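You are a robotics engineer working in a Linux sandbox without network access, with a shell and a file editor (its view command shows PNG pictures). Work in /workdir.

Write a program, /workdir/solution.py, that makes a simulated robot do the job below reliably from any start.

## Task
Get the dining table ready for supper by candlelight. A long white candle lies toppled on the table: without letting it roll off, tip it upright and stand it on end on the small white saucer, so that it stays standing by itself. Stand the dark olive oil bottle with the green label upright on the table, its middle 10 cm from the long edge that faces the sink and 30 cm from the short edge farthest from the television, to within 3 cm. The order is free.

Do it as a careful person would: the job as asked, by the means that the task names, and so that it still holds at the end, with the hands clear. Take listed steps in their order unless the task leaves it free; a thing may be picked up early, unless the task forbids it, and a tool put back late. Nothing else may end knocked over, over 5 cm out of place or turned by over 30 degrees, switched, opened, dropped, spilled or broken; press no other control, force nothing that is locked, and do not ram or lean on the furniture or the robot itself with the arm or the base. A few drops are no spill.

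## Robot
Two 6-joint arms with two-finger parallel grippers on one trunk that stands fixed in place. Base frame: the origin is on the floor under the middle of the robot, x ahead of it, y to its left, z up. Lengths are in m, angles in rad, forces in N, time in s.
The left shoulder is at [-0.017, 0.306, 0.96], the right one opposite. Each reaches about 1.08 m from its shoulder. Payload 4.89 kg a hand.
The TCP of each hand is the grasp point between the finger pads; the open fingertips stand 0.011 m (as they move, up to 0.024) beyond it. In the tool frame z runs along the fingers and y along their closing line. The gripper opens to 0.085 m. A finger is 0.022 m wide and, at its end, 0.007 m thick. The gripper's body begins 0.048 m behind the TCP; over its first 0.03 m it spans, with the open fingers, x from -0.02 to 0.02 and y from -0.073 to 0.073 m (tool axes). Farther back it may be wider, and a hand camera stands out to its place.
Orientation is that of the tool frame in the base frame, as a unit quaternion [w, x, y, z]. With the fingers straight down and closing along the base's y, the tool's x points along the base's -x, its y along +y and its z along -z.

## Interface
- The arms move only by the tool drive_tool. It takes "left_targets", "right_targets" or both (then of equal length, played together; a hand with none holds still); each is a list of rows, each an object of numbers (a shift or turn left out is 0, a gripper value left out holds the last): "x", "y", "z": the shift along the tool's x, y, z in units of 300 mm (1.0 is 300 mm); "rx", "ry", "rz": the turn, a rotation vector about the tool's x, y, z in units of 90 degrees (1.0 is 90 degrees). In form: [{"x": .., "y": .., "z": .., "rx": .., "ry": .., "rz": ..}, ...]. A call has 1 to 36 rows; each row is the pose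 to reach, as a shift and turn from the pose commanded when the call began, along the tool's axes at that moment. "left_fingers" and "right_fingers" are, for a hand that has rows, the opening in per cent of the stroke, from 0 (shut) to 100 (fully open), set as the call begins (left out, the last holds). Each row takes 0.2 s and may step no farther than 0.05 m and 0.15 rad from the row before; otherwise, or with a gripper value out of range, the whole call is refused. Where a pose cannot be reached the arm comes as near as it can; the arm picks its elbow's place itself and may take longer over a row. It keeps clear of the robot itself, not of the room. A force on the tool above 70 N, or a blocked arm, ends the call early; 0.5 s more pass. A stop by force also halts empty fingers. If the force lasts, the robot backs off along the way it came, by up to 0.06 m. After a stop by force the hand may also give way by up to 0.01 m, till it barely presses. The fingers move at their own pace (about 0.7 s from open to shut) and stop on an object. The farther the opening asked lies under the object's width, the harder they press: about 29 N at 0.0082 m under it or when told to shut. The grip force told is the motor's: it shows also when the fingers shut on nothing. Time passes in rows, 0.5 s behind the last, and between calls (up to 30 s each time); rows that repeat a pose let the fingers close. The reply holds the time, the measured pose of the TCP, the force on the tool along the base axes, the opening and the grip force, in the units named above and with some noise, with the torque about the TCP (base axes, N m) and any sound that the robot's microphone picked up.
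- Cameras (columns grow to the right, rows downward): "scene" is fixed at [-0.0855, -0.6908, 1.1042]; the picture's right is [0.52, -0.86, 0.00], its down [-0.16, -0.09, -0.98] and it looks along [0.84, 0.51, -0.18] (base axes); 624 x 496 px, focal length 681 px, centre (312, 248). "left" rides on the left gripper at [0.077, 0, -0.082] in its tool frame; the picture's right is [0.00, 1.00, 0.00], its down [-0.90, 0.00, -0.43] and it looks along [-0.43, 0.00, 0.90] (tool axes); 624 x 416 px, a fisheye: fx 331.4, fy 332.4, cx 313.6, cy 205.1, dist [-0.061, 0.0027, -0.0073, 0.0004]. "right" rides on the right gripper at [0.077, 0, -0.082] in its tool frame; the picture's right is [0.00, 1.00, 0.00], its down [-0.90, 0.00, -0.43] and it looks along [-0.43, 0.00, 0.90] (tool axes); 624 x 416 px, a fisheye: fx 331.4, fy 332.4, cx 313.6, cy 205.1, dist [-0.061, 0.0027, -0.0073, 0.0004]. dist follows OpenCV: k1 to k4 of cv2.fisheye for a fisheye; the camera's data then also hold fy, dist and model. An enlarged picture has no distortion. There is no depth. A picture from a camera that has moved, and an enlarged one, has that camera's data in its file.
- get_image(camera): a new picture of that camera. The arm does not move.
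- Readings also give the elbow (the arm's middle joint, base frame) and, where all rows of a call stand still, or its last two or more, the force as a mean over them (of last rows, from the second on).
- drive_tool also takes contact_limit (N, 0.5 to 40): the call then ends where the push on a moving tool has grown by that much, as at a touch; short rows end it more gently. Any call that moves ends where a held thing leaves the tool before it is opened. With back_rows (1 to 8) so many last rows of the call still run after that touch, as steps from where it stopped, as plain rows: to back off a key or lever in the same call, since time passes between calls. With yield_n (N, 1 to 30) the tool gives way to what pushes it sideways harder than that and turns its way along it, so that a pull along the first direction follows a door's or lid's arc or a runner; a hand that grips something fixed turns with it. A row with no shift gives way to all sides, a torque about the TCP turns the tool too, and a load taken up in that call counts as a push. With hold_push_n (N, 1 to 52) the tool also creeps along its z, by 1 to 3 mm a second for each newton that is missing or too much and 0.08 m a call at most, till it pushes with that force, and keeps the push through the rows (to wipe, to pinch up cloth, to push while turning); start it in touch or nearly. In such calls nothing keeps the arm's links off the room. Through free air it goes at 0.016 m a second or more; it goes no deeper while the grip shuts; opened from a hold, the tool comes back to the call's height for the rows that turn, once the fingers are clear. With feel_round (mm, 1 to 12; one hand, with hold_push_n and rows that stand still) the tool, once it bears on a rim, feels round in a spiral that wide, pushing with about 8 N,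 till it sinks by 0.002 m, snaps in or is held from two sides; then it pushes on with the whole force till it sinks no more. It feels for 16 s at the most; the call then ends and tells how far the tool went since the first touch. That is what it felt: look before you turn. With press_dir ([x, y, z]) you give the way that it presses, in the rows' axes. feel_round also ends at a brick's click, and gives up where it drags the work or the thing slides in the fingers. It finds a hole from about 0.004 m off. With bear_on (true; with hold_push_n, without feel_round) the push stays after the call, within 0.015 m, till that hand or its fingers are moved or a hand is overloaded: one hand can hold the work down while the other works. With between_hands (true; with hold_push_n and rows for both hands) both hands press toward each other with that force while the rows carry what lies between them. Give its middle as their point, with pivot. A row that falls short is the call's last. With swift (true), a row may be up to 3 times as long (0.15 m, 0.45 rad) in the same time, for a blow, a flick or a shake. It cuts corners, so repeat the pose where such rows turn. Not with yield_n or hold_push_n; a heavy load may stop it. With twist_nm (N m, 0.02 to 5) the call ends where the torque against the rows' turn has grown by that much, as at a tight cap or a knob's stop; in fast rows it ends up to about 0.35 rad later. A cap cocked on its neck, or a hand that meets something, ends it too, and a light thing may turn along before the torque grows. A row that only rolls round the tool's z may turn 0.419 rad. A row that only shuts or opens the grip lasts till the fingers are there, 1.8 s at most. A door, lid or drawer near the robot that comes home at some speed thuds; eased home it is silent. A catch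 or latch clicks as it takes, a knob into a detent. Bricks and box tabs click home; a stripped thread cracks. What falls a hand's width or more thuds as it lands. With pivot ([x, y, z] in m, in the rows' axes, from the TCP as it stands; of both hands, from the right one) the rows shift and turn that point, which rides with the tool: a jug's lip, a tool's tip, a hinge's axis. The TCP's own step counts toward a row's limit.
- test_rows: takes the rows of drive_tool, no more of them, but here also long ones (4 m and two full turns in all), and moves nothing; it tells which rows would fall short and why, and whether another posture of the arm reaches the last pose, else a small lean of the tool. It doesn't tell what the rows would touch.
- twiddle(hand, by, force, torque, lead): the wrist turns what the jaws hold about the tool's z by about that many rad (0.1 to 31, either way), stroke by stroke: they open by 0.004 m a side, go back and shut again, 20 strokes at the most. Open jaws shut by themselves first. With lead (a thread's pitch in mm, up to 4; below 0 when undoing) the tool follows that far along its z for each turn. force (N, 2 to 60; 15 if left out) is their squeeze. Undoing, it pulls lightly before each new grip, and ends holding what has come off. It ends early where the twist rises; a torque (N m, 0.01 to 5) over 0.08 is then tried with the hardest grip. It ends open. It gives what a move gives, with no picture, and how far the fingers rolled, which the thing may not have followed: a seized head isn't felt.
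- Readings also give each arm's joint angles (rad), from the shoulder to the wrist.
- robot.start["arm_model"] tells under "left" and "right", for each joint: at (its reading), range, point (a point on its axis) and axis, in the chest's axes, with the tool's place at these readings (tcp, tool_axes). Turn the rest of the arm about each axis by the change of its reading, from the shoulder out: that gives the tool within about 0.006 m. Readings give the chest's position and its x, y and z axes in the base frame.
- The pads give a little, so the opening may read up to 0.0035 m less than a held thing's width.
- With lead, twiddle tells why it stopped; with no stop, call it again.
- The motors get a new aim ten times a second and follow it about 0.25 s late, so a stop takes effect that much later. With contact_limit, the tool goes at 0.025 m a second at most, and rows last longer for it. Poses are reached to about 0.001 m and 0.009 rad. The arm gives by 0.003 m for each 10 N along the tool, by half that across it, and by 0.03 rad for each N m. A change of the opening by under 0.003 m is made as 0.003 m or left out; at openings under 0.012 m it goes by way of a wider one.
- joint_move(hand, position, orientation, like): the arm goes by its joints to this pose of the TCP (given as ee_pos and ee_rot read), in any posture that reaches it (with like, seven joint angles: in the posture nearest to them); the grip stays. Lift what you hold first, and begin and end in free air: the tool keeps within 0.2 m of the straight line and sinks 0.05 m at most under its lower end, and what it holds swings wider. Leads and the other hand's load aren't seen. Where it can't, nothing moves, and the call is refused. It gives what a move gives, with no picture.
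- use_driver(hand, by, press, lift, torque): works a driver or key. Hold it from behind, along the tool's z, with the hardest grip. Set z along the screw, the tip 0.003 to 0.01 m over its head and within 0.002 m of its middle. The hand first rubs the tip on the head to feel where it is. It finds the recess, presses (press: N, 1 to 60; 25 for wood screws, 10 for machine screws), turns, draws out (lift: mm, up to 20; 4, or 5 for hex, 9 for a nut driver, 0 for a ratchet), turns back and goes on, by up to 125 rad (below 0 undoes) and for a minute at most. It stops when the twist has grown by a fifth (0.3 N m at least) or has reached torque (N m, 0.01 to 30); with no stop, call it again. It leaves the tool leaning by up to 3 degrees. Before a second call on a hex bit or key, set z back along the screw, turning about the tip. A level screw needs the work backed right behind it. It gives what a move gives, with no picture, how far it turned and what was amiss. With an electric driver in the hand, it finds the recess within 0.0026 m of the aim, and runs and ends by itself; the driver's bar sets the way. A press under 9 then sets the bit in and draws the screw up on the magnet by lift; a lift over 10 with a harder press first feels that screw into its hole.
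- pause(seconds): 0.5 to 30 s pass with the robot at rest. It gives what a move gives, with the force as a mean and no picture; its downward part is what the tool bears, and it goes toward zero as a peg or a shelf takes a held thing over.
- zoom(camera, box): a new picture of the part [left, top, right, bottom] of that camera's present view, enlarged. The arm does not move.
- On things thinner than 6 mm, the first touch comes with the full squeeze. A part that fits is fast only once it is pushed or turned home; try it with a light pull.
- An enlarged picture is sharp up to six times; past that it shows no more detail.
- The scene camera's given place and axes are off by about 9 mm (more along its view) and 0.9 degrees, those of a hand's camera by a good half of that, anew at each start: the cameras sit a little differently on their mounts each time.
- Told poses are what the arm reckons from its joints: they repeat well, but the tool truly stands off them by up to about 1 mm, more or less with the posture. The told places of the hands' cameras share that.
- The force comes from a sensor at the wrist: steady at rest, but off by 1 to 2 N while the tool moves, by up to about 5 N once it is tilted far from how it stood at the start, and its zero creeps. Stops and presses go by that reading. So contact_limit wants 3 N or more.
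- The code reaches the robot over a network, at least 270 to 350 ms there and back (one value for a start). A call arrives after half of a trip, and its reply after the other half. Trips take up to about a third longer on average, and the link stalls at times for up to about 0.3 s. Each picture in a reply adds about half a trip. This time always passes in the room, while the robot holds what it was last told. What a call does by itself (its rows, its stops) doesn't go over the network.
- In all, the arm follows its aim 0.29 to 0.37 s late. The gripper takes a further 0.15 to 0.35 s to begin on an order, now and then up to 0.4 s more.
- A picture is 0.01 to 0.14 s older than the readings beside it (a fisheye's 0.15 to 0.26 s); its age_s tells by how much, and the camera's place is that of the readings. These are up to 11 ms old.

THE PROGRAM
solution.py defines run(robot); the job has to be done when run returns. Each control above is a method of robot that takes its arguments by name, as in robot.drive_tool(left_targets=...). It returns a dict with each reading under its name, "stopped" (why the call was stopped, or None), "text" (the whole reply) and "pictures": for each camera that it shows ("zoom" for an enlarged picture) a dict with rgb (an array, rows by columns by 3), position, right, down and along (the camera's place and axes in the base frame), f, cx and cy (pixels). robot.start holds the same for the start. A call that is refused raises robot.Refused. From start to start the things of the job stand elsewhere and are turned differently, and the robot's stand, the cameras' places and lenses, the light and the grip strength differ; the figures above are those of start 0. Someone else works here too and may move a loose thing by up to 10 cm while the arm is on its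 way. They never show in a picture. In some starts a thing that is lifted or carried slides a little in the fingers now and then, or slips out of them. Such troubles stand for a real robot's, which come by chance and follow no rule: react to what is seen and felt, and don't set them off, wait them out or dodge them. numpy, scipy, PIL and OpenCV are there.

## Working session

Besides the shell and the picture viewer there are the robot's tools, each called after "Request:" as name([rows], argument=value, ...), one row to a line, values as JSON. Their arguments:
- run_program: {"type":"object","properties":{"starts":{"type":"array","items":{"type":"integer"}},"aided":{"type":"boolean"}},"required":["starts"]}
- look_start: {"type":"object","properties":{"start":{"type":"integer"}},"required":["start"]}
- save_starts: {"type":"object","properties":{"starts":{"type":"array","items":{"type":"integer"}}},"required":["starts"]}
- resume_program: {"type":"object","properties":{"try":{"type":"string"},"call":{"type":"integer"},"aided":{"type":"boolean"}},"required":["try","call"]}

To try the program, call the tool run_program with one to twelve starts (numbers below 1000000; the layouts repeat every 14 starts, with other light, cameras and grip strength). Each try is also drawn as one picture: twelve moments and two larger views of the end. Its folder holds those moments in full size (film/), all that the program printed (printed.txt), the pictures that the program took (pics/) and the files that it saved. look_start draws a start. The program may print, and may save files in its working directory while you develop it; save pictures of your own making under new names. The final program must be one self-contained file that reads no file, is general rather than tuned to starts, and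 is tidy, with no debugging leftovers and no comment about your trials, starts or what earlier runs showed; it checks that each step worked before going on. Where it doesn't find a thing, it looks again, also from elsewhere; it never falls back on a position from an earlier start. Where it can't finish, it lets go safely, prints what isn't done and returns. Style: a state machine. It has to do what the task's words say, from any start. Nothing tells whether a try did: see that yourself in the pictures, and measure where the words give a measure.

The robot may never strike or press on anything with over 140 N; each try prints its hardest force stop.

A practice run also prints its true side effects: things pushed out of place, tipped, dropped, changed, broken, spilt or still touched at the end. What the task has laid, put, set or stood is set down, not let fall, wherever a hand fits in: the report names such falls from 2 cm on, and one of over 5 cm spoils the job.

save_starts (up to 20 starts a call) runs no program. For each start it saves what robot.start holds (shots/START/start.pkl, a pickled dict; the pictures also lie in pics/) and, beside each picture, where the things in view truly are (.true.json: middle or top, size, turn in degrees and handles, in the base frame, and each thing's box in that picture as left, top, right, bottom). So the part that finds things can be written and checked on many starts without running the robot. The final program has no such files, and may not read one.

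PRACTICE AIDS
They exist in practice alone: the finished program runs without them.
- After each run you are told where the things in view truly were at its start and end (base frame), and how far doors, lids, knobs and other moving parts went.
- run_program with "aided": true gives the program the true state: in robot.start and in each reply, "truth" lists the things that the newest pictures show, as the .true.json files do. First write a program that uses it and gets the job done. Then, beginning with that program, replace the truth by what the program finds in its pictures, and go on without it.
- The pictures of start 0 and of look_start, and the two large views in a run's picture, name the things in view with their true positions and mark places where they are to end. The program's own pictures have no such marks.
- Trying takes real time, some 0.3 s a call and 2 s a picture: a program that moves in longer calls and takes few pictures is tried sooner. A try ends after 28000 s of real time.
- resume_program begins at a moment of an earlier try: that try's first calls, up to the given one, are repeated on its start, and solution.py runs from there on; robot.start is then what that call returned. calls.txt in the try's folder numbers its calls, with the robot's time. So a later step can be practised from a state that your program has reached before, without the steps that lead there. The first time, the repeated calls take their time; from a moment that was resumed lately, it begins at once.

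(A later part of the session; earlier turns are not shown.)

Request:
run_program(starts=[100,101,102,103,104,105,106,107,108,109,110,111])

```text
start 100: the program ran to its end; ended at 279 s after 130 calls; force stops 0; side effects: none; picture: runs/014_start100/film.png
truly, at the start (base frame, m): candle middle [0.728, -0.346, 0.769], turned -135.0 degrees; saucer top [0.622, -0.297, 0.764], turned -135.0 degrees; olive oil bottle middle [0.92, -0.136, 0.905], turned 81.0 degrees; dining table top [1.28, -0.445, 0.76], turned -135.0 degrees; saucer middle [0.622, -0.297, 0.771], turned -135.0 degrees
truly, at the end (base frame, m): candle middle [0.622, -0.296, 0.839], turned -81.0 degrees; saucer top [0.622, -0.297, 0.764], turned -135.0 degrees; olive oil bottle middle [0.759, -0.441, 0.904], turned 80.0 degrees; dining table top [1.28, -0.445, 0.76], turned -135.0 degrees; olive oil bottle lid middle [0.759, -0.441, 1.043], turned 80.0 degrees; saucer middle [0.622, -0.297, 0.771], turned -135.0 degrees
Done: standing the candle on the saucer
Done: standing the bottle in its place

start 101: the program ran to its end; ended at 235 s after 117 calls; force stops 0; side effects: none; picture: runs/014_start101/film.png
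truly, at the start (base frame, m): candle middle [0.81, 0.27, 0.769], turned -90.0 degrees; saucer top [0.7, 0.23, 0.764], turned -90.0 degrees; olive oil bottle middle [0.852, 0.473, 0.905], turned -119.0 degrees
truly, at the end (base frame, m): candle middle [0.7, 0.229, 0.839], turned 96.0 degrees; saucer top [0.7, 0.23, 0.764], turned -90.0 degrees; olive oil bottle middle [0.898, 0.226, 0.904], turned -179.0 degrees; dining table top [1.27, 0.59, 0.76], turned -90.0 degrees; olive oil bottle lid middle [0.898, 0.226, 1.043], turned -179.0 degrees; saucer middle [0.7, 0.23, 0.771], turned -90.0 degrees
Done: standing the candle on the saucer
Done: standing the bottle in its place

start 102: the program ran to its end; ended at 251 s after 117 calls; force stops 0; side effects: none; picture: runs/014_start102/film.png
truly, at the start (base frame, m): candle middle [0.81, 0.22, 0.769], turned -90.0 degrees; saucer top [0.7, 0.18, 0.764], turned -90.0 degrees; olive oil bottle middle [0.776, 0.506, 0.905], turned -51.0 degrees; olive oil bottle lid middle [0.776, 0.506, 1.044], turned -51.0 degrees; saucer middle [0.7, 0.18, 0.771], turned -90.0 degrees
truly, at the end (base frame, m): candle middle [0.699, 0.18, 0.839], turned -164.0 degrees; saucer top [0.7, 0.18, 0.764], turned -90.0 degrees; olive oil bottle middle [0.896, 0.176, 0.904], turned -131.0 degrees; dining table top [1.27, 0.54, 0.76], turned -90.0 degrees; olive oil bottle lid middle [0.896, 0.176, 1.043], turned -131.0 degrees; saucer middle [0.7, 0.18, 0.771], turned -90.0 degrees
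Done: standing the candle on the saucer
Done: standing the bottle in its place

start 103: the program ran to its end; ended at 245 s after 117 calls; force stops 0; side effects: none; picture: runs/014_start103/film.png
truly, at the start (base frame, m): candle middle [0.81, 0.32, 0.769], turned -90.0 degrees; saucer top [0.7, 0.28, 0.764], turned -90.0 degrees; olive oil bottle middle [0.854, 0.458, 0.905], turned -148.0 degrees; saucer middle [0.7, 0.28, 0.771], turned -90.0 degrees; olive oil bottle lid middle [0.854, 0.461, 1.045], turned -148.0 degrees
truly, at the end (base frame, m): candle middle [0.701, 0.278, 0.839], turned -56.0 degrees; saucer top [0.7, 0.28, 0.764], turned -90.0 degrees; olive oil bottle middle [0.896, 0.275, 0.904], turned -177.0 degrees; dining table top [1.27, 0.64, 0.76], turned -90.0 degrees; olive oil bottle lid middle [0.896, 0.275, 1.043], turned -177.0 degrees; saucer middle [0.7, 0.28, 0.771], turned -90.0 degrees
Done: standing the candle on the saucer
Done: standing the bottle in its place

start 104: the program ran to its end; ended at 273 s after 127 calls; force stops 0; side effects: none; picture: runs/014_start104/film.png
truly, at the start (base frame, m): candle middle [0.764, -0.311, 0.769], turned -135.0 degrees; saucer top [0.658, -0.262, 0.764], turned -135.0 degrees; olive oil bottle middle [0.965, -0.159, 0.905], turned -38.0 degrees; saucer middle [0.658, -0.262, 0.771], turned -135.0 degrees
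truly, at the end (base frame, m): candle middle [0.659, -0.262, 0.839], turned -32.0 degrees; saucer top [0.658, -0.261, 0.764], turned -135.0 degrees; olive oil bottle middle [0.793, -0.408, 0.904], turned -39.0 degrees; dining table top [1.315, -0.41, 0.76], turned -135.0 degrees; olive oil bottle lid middle [0.793, -0.408, 1.043], turned -39.0 degrees; saucer middle [0.658, -0.261, 0.771], turned -135.0 degrees
Done: standing the candle on the saucer
Done: standing the bottle in its place

start 105: the program ran to its end; ended at 264 s after 127 calls; force stops 0; side effects: none; picture: runs/014_start105/film.png
truly, at the start (base frame, m): candle middle [0.728, -0.346, 0.769], turned -135.0 degrees; saucer top [0.622, -0.297, 0.764], turned -135.0 degrees; olive oil bottle middle [0.924, -0.21, 0.905], turned 178.0 degrees; dining table top [1.28, -0.445, 0.76], turned -135.0 degrees; saucer middle [0.622, -0.297, 0.771], turned -135.0 degrees; olive oil bottle lid middle [0.924, -0.21, 1.044], turned 178.0 degrees
truly, at the end (base frame, m): candle middle [0.621, -0.298, 0.839], turned 160.0 degrees; saucer top [0.622, -0.297, 0.764], turned -135.0 degrees; olive oil bottle middle [0.762, -0.439, 0.904], turned 178.0 degrees; dining table top [1.28, -0.445, 0.76], turned -135.0 degrees; olive oil bottle lid middle [0.762, -0.439, 1.043], turned 178.0 degrees; saucer middle [0.622, -0.297, 0.771], turned -135.0 degrees
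Done: standing the candle on the saucer
Done: standing the bottle in its place

start 106: the program ran to its end; ended at 247 s after 117 calls; force stops 0; side effects: none; picture: runs/014_start106/film.png
truly, at the start (base frame, m): candle middle [0.81, 0.27, 0.769], turned -90.0 degrees; saucer top [0.7, 0.23, 0.764], turned -90.0 degrees; olive oil bottle middle [0.849, 0.489, 0.905], turned 31.0 degrees; olive oil bottle lid middle [0.849, 0.489, 1.044], turned 31.0 degrees; saucer middle [0.7, 0.23, 0.771], turned -90.0 degrees
truly, at the end (base frame, m): candle middle [0.701, 0.229, 0.839], turned -35.0 degrees; saucer top [0.7, 0.23, 0.764], turned -90.0 degrees; olive oil bottle middle [0.895, 0.227, 0.904], turned -28.0 degrees; dining table top [1.27, 0.59, 0.76], turned -90.0 degrees; olive oil bottle lid middle [0.895, 0.227, 1.043], turned -28.0 degrees; saucer middle [0.7, 0.23, 0.771], turned -90.0 degrees
Done: standing the candle on the saucer
Done: standing the bottle in its place

start 107: the program ran to its end; ended at 252 s after 115 calls; force stops 0; side effects: none; picture: runs/014_start107/film.png
truly, at the start (base frame, m): candle middle [0.728, -0.346, 0.769], turned -135.0 degrees; saucer top [0.622, -0.297, 0.764], turned -135.0 degrees; olive oil bottle middle [0.881, -0.278, 0.905], turned -12.0 degrees; dining table top [1.28, -0.445, 0.76], turned -135.0 degrees; olive oil bottle lid middle [0.882, -0.277, 1.045], turned -12.0 degrees; saucer middle [0.622, -0.297, 0.771], turned -135.0 degrees
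truly, at the end (base frame, m): candle middle [0.621, -0.297, 0.839], turned -155.0 degrees; saucer top [0.622, -0.297, 0.764], turned -135.0 degrees; olive oil bottle middle [0.757, -0.441, 0.904], turned -22.0 degrees; dining table top [1.28, -0.445, 0.76], turned -135.0 degrees; olive oil bottle lid middle [0.757, -0.441, 1.043], turned -22.0 degrees; saucer middle [0.622, -0.297, 0.771], turned -135.0 degrees
Done: standing the candle on the saucer
Done: standing the bottle in its place

start 108: the program ran to its end; ended at 248 s after 123 calls; force stops 0; side effects: none; picture: runs/014_start108/film.png
truly, at the start (base frame, m): candle middle [0.81, 0.22, 0.769], turned -90.0 degrees; saucer top [0.7, 0.18, 0.764], turned -90.0 degrees; olive oil bottle middle [0.839, 0.378, 0.905], turned 31.0 degrees; dining table top [1.27, 0.54, 0.76], turned -90.0 degrees; olive oil bottle lid middle [0.839, 0.379, 1.045], turned 31.0 degrees; woven place mat middle [0.785, 0.57, 0.761], its own corners [[0.61, 0.835, 0.761], [0.61, 0.305, 0.761], [0.96, 0.305, 0.761], [0.96, 0.835, 0.761]], 100% lying open; saucer middle [0.7, 0.18, 0.771], turned -90.0 degrees
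truly, at the end (base frame, m): candle middle [0.699, 0.179, 0.839], turned 53.0 degrees; saucer top [0.7, 0.18, 0.764], turned -90.0 degrees; olive oil bottle middle [0.897, 0.175, 0.904], turned -9.0 degrees; dining table top [1.27, 0.54, 0.76], turned -90.0 degrees; olive oil bottle lid middle [0.897, 0.175, 1.043], turned -9.0 degrees; saucer middle [0.7, 0.18, 0.771], turned -90.0 degrees
Done: standing the candle on the saucer
Done: standing the bottle in its place

start 109: the program ran to its end; ended at 255 s after 117 calls; force stops 0; side effects: none; picture: runs/014_start109/film.png
truly, at the start (base frame, m): candle middle [0.81, 0.27, 0.769], turned -90.0 degrees; saucer top [0.7, 0.23, 0.764], turned -90.0 degrees; olive oil bottle middle [0.795, 0.52, 0.905], turned 119.0 degrees; dining table top [1.27, 0.59, 0.76], turned -90.0 degrees; olive oil bottle lid middle [0.795, 0.52, 1.044], turned 119.0 degrees; woven place mat middle [0.785, 0.62, 0.761], its own corners [[0.61, 0.885, 0.761], [0.61, 0.355, 0.761], [0.96, 0.355, 0.761], [0.96, 0.885, 0.761]], 100% lying open
truly, at the end (base frame, m): candle middle [0.699, 0.23, 0.839], turned 162.0 degrees; saucer top [0.7, 0.23, 0.764], turned -90.0 degrees; olive oil bottle middle [0.898, 0.224, 0.904], turned 49.0 degrees; dining table top [1.27, 0.59, 0.76], turned -90.0 degrees; olive oil bottle lid middle [0.898, 0.224, 1.043], turned 49.0 degrees; saucer middle [0.7, 0.23, 0.771], turned -90.0 degrees
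Done: standing the candle on the saucer
Done: standing the bottle in its place

start 110: the program ran to its end; ended at 263 s after 127 calls; force stops 0; side effects: none; picture: runs/014_start110/film.png
truly, at the start (base frame, m): candle middle [0.81, 0.22, 0.769], turned -90.0 degrees; saucer top [0.7, 0.18, 0.764], turned -90.0 degrees; olive oil bottle middle [0.863, 0.498, 0.905], turned -22.0 degrees; dining table top [1.27, 0.54, 0.76], turned -90.0 degrees
truly, at the end (base frame, m): candle middle [0.7, 0.179, 0.839], turned -175.0 degrees; saucer top [0.7, 0.18, 0.764], turned -90.0 degrees; olive oil bottle middle [0.897, 0.175, 0.904], turned -32.0 degrees; dining table top [1.27, 0.54, 0.76], turned -90.0 degrees; olive oil bottle lid middle [0.897, 0.175, 1.043], turned -32.0 degrees; saucer middle [0.7, 0.18, 0.771], turned -90.0 degrees
Done: standing the candle on the saucer
Done: standing the bottle in its place

start 111: the program ran to its end; ended at 230 s after 114 calls; force stops 0; side effects: none; picture: runs/014_start111/film.png
truly, at the start (base frame, m): candle middle [0.86, 0.27, 0.769], turned -90.0 degrees; saucer top [0.75, 0.23, 0.764], turned -90.0 degrees; olive oil bottle middle [0.939, 0.402, 0.905], turned 64.0 degrees
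truly, at the end (base frame, m): candle middle [0.75, 0.229, 0.839], turned -113.0 degrees; saucer top [0.75, 0.23, 0.764], turned -90.0 degrees; olive oil bottle middle [0.946, 0.226, 0.904], turned 51.0 degrees; dining table top [1.32, 0.59, 0.76], turned -90.0 degrees; olive oil bottle lid middle [0.946, 0.226, 1.043], turned 51.0 degrees; saucer middle [0.75, 0.23, 0.771], turned -90.0 degrees
Done: standing the candle on the saucer
Done: standing the bottle in its place
```

```bash
cd /workdir && sed -n 420,780p solution.py
```

```text
        way = np.concatenate([[0], np.cumsum(norm(np.diff(arm.poses(path)[:, :3, 3], axis=0)))])
        allowed = np.minimum(end_gaps[0] + 0.3 * way, end_gaps[1] + 0.3 * (way[-1] - way))
        gaps = space.clearance(arm, path, opening)
        if (gaps < np.minimum(allowed - 0.01, 0.015)).any():
            return -np.inf
        return -np.maximum(np.minimum(allowed, 0.10) - gaps, 0).max() - 0.03 * way[-1]

    options = []
    for up, down in itertools.product((0.0, 0.08, 0.16, 0.26), repeat=2):
        first, last = rise(start, up), rise(goal, down)[::-1]
        if not np.isnan(first).any() and not np.isnan(last).any():
            options.append(np.concatenate([first, line(first[-1], last[0]), last]))
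    rates = [rate(path) for path in options]
    if not np.isfinite(rates).any():
        draws = np.random.default_rng(0).normal(size=(150, 6)) * (0.3, 0.4, 0.4, 0.5, 0.3, 0.5)
        vias = ends.mean(0) + draws - (0, 0.25, 0.1, 0, 0, 0)
        options = [np.concatenate([line(ends[0], via), line(via, ends[1])]) for via in vias]
        rates = [rate(path) for path in options]
    return arm.poses(options[int(np.argmax(rates))]) if np.isfinite(rates).any() else None


# ------------------------------------------------------------------ pictures

class View:
    """A picture, its camera's pose, and what stands in front of the things in it."""

    def __init__(self, hand, picture, mount):
        self.hand, self.size = hand, picture["rgb"].shape[1::-1]
        self.told = pose(picture["position"], np.column_stack([picture[key] for key in ("right", "down", "along")]))
        self.focal = np.array([picture["f"], picture.get("fy", picture["f"])])
        self.centre = np.array([picture["cx"], picture["cy"]]) - 0.5
        self.angles = np.linspace(0, 1.5, 600)
        self.radii = np.tan(self.angles)
        self.widest = 1.3
        if picture.get("model") == "fisheye":
            self.radii = self.angles * np.polyval([*picture["dist"][::-1], 1], self.angles ** 2)
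            self.widest = 0.95
        rgb = picture["rgb"].astype(np.float32) + 4
        rgb /= np.percentile(rgb[::4, ::4], 90, axis=(0, 1)).astype(np.float32)
        self.grey = rgb.mean(-1)
        self.dark = 1 - np.sqrt(self.grey)
        self.green = (rgb[..., 1] - rgb[..., [0, 2]].mean(-1)) / (rgb[..., 1] + 0.1)
        self.cover = np.full((self.size[1] // 4 + 1, self.size[0] // 4 + 1), np.inf)
        self.remount(mount)

    def remount(self, mount):
        """Correct the told pose by a shift and a turn along the camera's own axes."""
        self.frame = self.told @ pose(mount[:3], turn(mount[3:]))
        self.eye = self.frame[:3, 3]

    def project(self, points):
        local = (points - self.eye) @ self.frame[:3, :3]
        aside = np.maximum(norm(local[..., :2]), 1e-9)
        angle = np.arctan2(aside, local[..., 2])
        radius = np.where(angle < self.widest, np.interp(angle, self.angles, self.radii), 100.0)
        return self.centre + self.focal * local[..., :2] * (radius / aside)[..., None]

    def rays(self, pixels):
        offset = (pixels - self.centre) / self.focal
        angle = np.interp(norm(offset), self.radii, self.angles)[..., None]
        return np.concatenate([unit(offset) * np.sin(angle), np.cos(angle)], -1) @ self.frame[:3, :3].T

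    def on_level(self, pixels, height):
        """Where the pixels' rays meet the level plane at that height."""
        rays = self.rays(pixels)
        return self.eye + rays * (height - self.eye[2]) / rays[..., 2:]

    def hide_behind(self, centres, radii):
        """Leave out what lies behind these spheres."""
        rows, columns = np.indices(self.cover.shape)
        rays = self.rays(4.0 * np.stack([columns, rows], -1))
        for offset, radius in zip(centres - self.eye, radii):
            if norm(offset) > radius + 0.01:
                behind = rays @ offset > np.sqrt(offset @ offset - radius ** 2)
                self.cover = np.minimum(self.cover, np.where(behind, norm(offset), np.inf))

    def sample(self, image, points):
        """The image's values at points in space; NaN where they are hidden or out of the picture."""
        pixels = self.project(points)
        inside = np.all((pixels >= 1) & (pixels <= np.array(self.size) - 2), -1)
        pixels[~inside] = 0
        cells = np.rint(pixels / 4).astype(int)
        seen = inside & (self.cover[cells[..., 1], cells[..., 0]] > norm(points - self.eye))
        return np.where(seen, map_coordinates(image, [pixels[..., 1], pixels[..., 0]], order=1), np.nan)


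def level_grid(centre, half, step):
    """Points on a level square; rows go along y and columns along x."""
    ticks = np.arange(-half, half + step / 2, step)
    x, y = np.meshgrid(ticks, ticks)
    return centre + np.stack([x, y, np.zeros_like(x)], -1)


def smooth(image, sigma):
    """Gaussian blur that leaves out NaNs."""
    known = np.isfinite(image)
    total, weight = (cv2.GaussianBlur(part.astype(np.float32), (0, 0), sigma) for part in (np.nan_to_num(image), known))
    return np.where(known, total / np.maximum(weight, 1e-6), np.nan)


def speckle(view, grid):
    """The fine pattern of the table's top as the view shows it on the grid, at even contrast."""
    image = view.sample(view.grey, grid)
    detail = smooth(image, 1.0) - smooth(image, 3.5)
    return (detail / np.sqrt(smooth(detail ** 2, 6) + 1e-4)).astype(np.float32)


def matches(first, second, patch=40, search=22):
    """Places (column, row) where patches of one pattern lie in the other."""
    filled, pairs = np.nan_to_num(second), []
    for row, column in itertools.product(range(search, len(first) - patch - search, 24), repeat=2):
        piece = first[row:row + patch, column:column + patch]
        if np.isnan(piece).any():
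            continue
        area = filled[row - search:row + patch + search, column - search:column + patch + search]
        fit = cv2.matchTemplate(area, piece, cv2.TM_CCORR) / patch ** 2
        _, peak, _, (x, y) = cv2.minMaxLoc(fit)
        rival = cv2.circle(fit.copy(), (x, y), 4, 0, -1).max()
        if peak > max(0.35, 1.5 * rival) and 0 < x < 2 * search and 0 < y < 2 * search:
            fine = [0.5 * (a - b) / (a + b - 2 * peak) for a, b in (fit[y, [x - 1, x + 1]], fit[[y - 1, y + 1], x])]
            here = np.array([column, row]) + (patch - 1) / 2
            pairs.append((here, here + (x - search, y - search) + fine))
    return np.reshape(pairs, (-1, 2, 2))


def calibrate(views, centre, mounts):
    """Find from the granite's pattern how the cameras sit on their mounts. Returns the table's height, or None."""
    step = 0.0015
    grid = level_grid(centre, 0.48, step)
    patterns = [speckle(view, grid) for view in views]
    ties = []
    for a, b in itertools.combinations(range(len(views)), 2):
        points = grid[0, 0] + step * np.pad(matches(patterns[a], patterns[b]), ((0, 0), (0, 0), (0, 1)))
        ties.append([(views[k], views[k].project(points[:, side])) for side, k in enumerate((a, b))])

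    def gaps(values):
        """By what angle the views disagree on each matched patch."""
        for view in views:
            view.remount(values[1:].reshape(2, 6)[HANDS.index(view.hand)])
        apart = [np.subtract(*[view.on_level(pixels, values[0]) for view, pixels in tie])[:, :2] for tie in ties]
        return np.concatenate(apart) / np.mean([view.eye[2] - values[0] for view in views])

    def misfit(values, tolerance):
        errors = gaps(values).ravel() / tolerance
        return np.concatenate([np.sign(errors) * np.sqrt(np.log1p(errors ** 2)), (values - usual) / spread])

    usual = np.concatenate([[TABLE_HEIGHT], np.zeros(12)])
    spread = np.concatenate([[0.012], np.tile(np.repeat([0.002, 0.0035], 3), 2)])
    values = np.concatenate([[centre[2]], *[mounts[hand] for hand in HANDS]])
    for tolerance in (0.008, 0.0012):
        values = least_squares(misfit, values, x_scale=spread, args=(tolerance,)).x
    if np.sum(norm(gaps(values)) < 0.004) < 20:
        return None
    mounts.update(zip(HANDS, values[1:].reshape(2, 6)))
    return values[0]


def mean_seen(values, axis=0):
    """Mean of the values that are not NaN, or 0 if there are none."""
    return np.nansum(values, axis) / np.maximum(np.isfinite(values).sum(axis), 1)


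def narrow_down(score, count, rounds):
    """Search the cube from -1 to 1 on ever finer grids; `score` rates many tries at a given spacing."""
    ticks = np.linspace(-1, 1, 9 if count < 4 else 5)
    offsets, best, reach = np.array(list(itertools.product(ticks, repeat=count))), np.zeros(count), 1.0
    for _ in range(rounds):
        tries = best + reach * offsets
        best = tries[np.argmax(score(tries, reach * (ticks[1] - ticks[0])))]
        reach *= 1.5 * (ticks[1] - ticks[0])
    return best


def contrast(view, cue, points, outward, gap):
    """How well each stretch of points lies on an edge whose inside is more "grey", "dark", "green" or "plain"."""
    probe = outward * np.maximum(gap, 1.2 * norm(points - view.eye) / view.focal[0])[..., None]
    image = view.grey if cue == "plain" else getattr(view, cue)
    inside, outside = view.sample(image, points - probe), view.sample(image, points + probe)
    if cue == "plain":
        return np.mean(abs(inside - outside), -1) - np.mean(abs(np.diff(inside)), -1)
    return np.mean(inside - outside, -1)


def find_table(views, centre):
    """The frame of the table's corner by the robot, or None: the views agree on the top and not beside it."""
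    step = 0.002
    grid = level_grid(centre, 0.56, step)
    patterns = [speckle(view, grid) for view in views]
    agreement = np.array([smooth(a * b, 3) for a, b in itertools.combinations(patterns, 2)])
    vote = (mean_seen(np.clip(agreement, 0, 0.6) - 0.25) * (norm(grid - centre) < 0.56)).astype(np.float32)
    middle, area, rough = (len(grid) - 1) / 2, 0.06, None
    for angle in bearing(centre) + np.radians(np.arange(-110, 31, 1.0)):
        turned = cv2.warpAffine(vote, cv2.getRotationMatrix2D((middle, middle), np.degrees(angle), 1), vote.shape)
        sums = turned[::-1, ::-1].cumsum(0).cumsum(1)[::-1, ::-1] * step ** 2 / 0.35
        _, total, _, corner = cv2.minMaxLoc(np.ascontiguousarray(sums))
        if total > area:
            axes = turn(UP * angle)
            area, rough = total, pose(centre + axes[:, :2] @ ((np.array(corner) - middle) * step + 0.01), axes)
    return rough


def fit_table(views, rough):
    """Set the frame on the table's two edges, as seen from over the top. None where the edges don't show."""
    span = np.array([0.024, 0.024, 0.06])
    lengths = np.linspace(0.02, 0.50, 96).reshape(12, 8, 1)

    def edges(tries, gap):
        corners = apply(rough, flat(tries * span))[:, None, None]
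        u = heading(bearing(rough[:3, 0]) + tries[:, 2] * span[2])[:, None, None]
        for side, (along, inward) in enumerate(((np.cross(UP, u), u), (u, np.cross(UP, u)))):
            above = [view for view in views if apply(np.linalg.inv(rough), view.eye)[side] > 0] or views
            steps = [contrast(view, "grey", corners + lengths * along, -inward, gap) for view in above]
            yield mean_seen(np.clip(np.concatenate(steps, 1), -0.1, 0.4), 1)

    best = narrow_down(lambda tries, spacing: sum(edges(tries, 0.002 + 0.02 * spacing)), 3, 4)
    if min(edges(best[None], 0.004)) < 0.08:
        return None
    return rough @ pose(flat(best * span), turn(UP * best[2] * span[2]))


def locate_table(views, centre, mounts):
    """Set the cameras' mounts right and return the table's frame, or None."""
    if len(views) < 2:
        return None
    trial = dict(mounts)
    top = calibrate(views, centre, trial)
    rough = None if top is None else find_table(views, flat(centre) + UP * top)
    table = None if rough is None else fit_table(views, rough)
    if table is not None:
        mounts.update(trial)
    for view in views:
        view.remount(mounts[view.hand])
    return table


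class Eyes:
    """The cameras on the two hands."""

    def __init__(self, body):
        self.body, self.mounts = body, {hand: np.zeros(6) for hand in HANDS}

    def develop(self, hand, picture):
        view = View(hand, picture, self.mounts[hand])
        for arm in HANDS:
            view.hide_behind(*self.body.spheres(arm))
        return view

    def look(self, hand):
        return self.develop(hand, self.body.robot.get_image(camera=hand)["pictures"][hand])

    def zoom(self, view, point, radius):
        """An enlarged picture of what lies round a point, for a view whose camera has not moved since."""
        middle, half = view.project(point), radius * view.focal[0] / norm(point - view.eye)
        box = np.clip([middle - half, middle + half], 0, view.size)
        if np.diff(box, axis=0).min() < 40:
            return view
        reply = self.body.robot.zoom(camera=view.hand, box=box.astype(int).ravel().tolist())
        return self.develop(view.hand, reply["pictures"]["zoom"])


# ------------------------------------------------------------------ finding the things

GRID_STEP = 0.003


def consensus(values, axis, doubt):
    """Mean of the values that are not NaN, drawn toward 0 where they are few."""
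    return np.nansum(values, axis) / (np.isfinite(values).sum(axis) + doubt)


def stretches(low, high, count):
    """Evenly spaced values, in rows of six."""
    return np.linspace(low, high, 6 * count).reshape(count, 6)


def side_contrast(view, cue, feet, axes, heights, radius, gap):
    """Contrast along both flanks of round things, for each thing and each row of `heights`."""
    axes = axes[:, None, None]
    middles = feet[:, None, None] + heights[..., None] * axes
    across = np.cross(axes, middles - view.eye)
    flank = radius / np.sqrt(np.maximum(1 - (radius / norm(across)) ** 2, 0.1))[..., None]
    return np.concatenate([contrast(view, cue, middles + flank * way, way, gap)
                           for way in (unit(across), -unit(across))], 1)


def ring_contrast(view, cue, middles, outward, radius, gap, part):
    """Contrast along a circle whose axis is `outward`.

    The part is the "whole" circle, the "near" arc of a band's border, or the arc that bounds an "end".
    """
    middles, outward = middles[:, None, None], outward[:, None, None]
    sideways = unit(np.cross(outward, middles - view.eye))
    away = np.cross(sideways, outward)
    if part == "end":
        away = away * np.sign(np.sum((view.eye - middles) * outward, -1, keepdims=True))
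    angles = {"whole": stretches(0, 6.2, 12), "near": np.pi + stretches(-1, 1, 3), "end": stretches(-1, 1, 2)}[part]
    spokes = np.cos(angles)[..., None] * away + np.sin(angles)[..., None] * sideways
    points = middles + radius * spokes
    normals = unit(np.cross(np.cross(outward, spokes), points - view.eye))
    outside = {"whole": spokes, "near": outward, "end": spokes + outward}[part]
    return contrast(view, cue, points, normals * np.sign(np.sum(normals * outside, -1, keepdims=True)), gap)


def candle_edges(view, feet, axes, gap):
    return np.concatenate([
        side_contrast(view, "plain", feet, axes, stretches(0.003, CANDLE_LENGTH - 0.003, 8), CANDLE_RADIUS, gap),
        ring_contrast(view, "plain", feet, -axes, CANDLE_RADIUS, gap, "end"),
        ring_contrast(view, "plain", feet + CANDLE_LENGTH * axes, axes, CANDLE_RADIUS, gap, "end")], 1)


def saucer_edges(view, feet, axes, gap):
    return ring_contrast(view, "plain", feet + SAUCER_RIM * axes, axes, SAUCER_RADIUS, gap, "whole")


def bottle_edges(view, feet, axes, gap):
    body = np.concatenate([stretches(0.008, LABEL[0] - 0.005, 2), stretches(LABEL[1] + 0.005, 0.200, 2)])
    label = stretches(LABEL[0] + 0.003, LABEL[1] - 0.003, 3)
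    return np.concatenate([
        side_contrast(view, "green", feet, axes, label, BOTTLE_RADIUS, 2 * gap),
        side_contrast(view, "dark", feet, axes, body, BOTTLE_RADIUS, gap),
        ring_contrast(view, "dark", feet, -axes, BOTTLE_RADIUS, gap, "end"),
        ring_contrast(view, "dark", feet + LABEL[0] * axes, axes, BOTTLE_RADIUS, gap, "near"),
        ring_contrast(view, "dark", feet + LABEL[1] * axes, -axes, BOTTLE_RADIUS, gap, "near")], 1)


def fit_rod(views, edges, rod, shifts, turns=(), pivot=0.0):
    """Move a rod within the given shifts and turns till its outline lies on the pictures' edges.

    Returns the rod, and the share of the outline in sight that shows an edge.
    """
    shifts, turns = np.reshape(shifts, (-1, 3)), np.reshape(turns, (-1, 3))

    def placed(tries):
        axes = Rotation.from_rotvec(tries[:, len(shifts):] @ turns).apply(rod.axis)
        return rod.at(pivot) + tries[:, :len(shifts)] @ shifts - pivot * axes, axes

    def strength(tries, gap):
        return np.concatenate([edges(view, *placed(tries), gap) for view in views], 1)

    def score(tries, spacing):
        steps = strength(tries, min(0.5 * spacing * norm(shifts).max(), 0.006))
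        return consensus(steps / (abs(steps) + 0.25), 1, 4)

    best = narrow_down(score, len(shifts) + len(turns), 5)[None]
    steps = strength(best, 0.0015)
    return Rod(*(part[0] for part in placed(best))), np.sum(steps > 0.08) / max(np.isfinite(steps).sum(), 8)


def fit_standing(views, edges, foot, reach):
    return fit_rod(views, edges, Rod(foot, UP), reach * np.eye(3)[:2])


def fit_lying_candle(views, guess):
    shifts = [0.016 * guess.axis, 0.010 * np.cross(UP, guess.axis)]
    return fit_rod(views, candle_edges, guess, shifts, 0.12 * UP, CANDLE_LENGTH / 2)


def filtered(image, kernel):
    """The image's mean under the kernel, at each place."""
    return cv2.filter2D(image.astype(np.float32), -1, (kernel / kernel.sum()).astype(np.float32))
```

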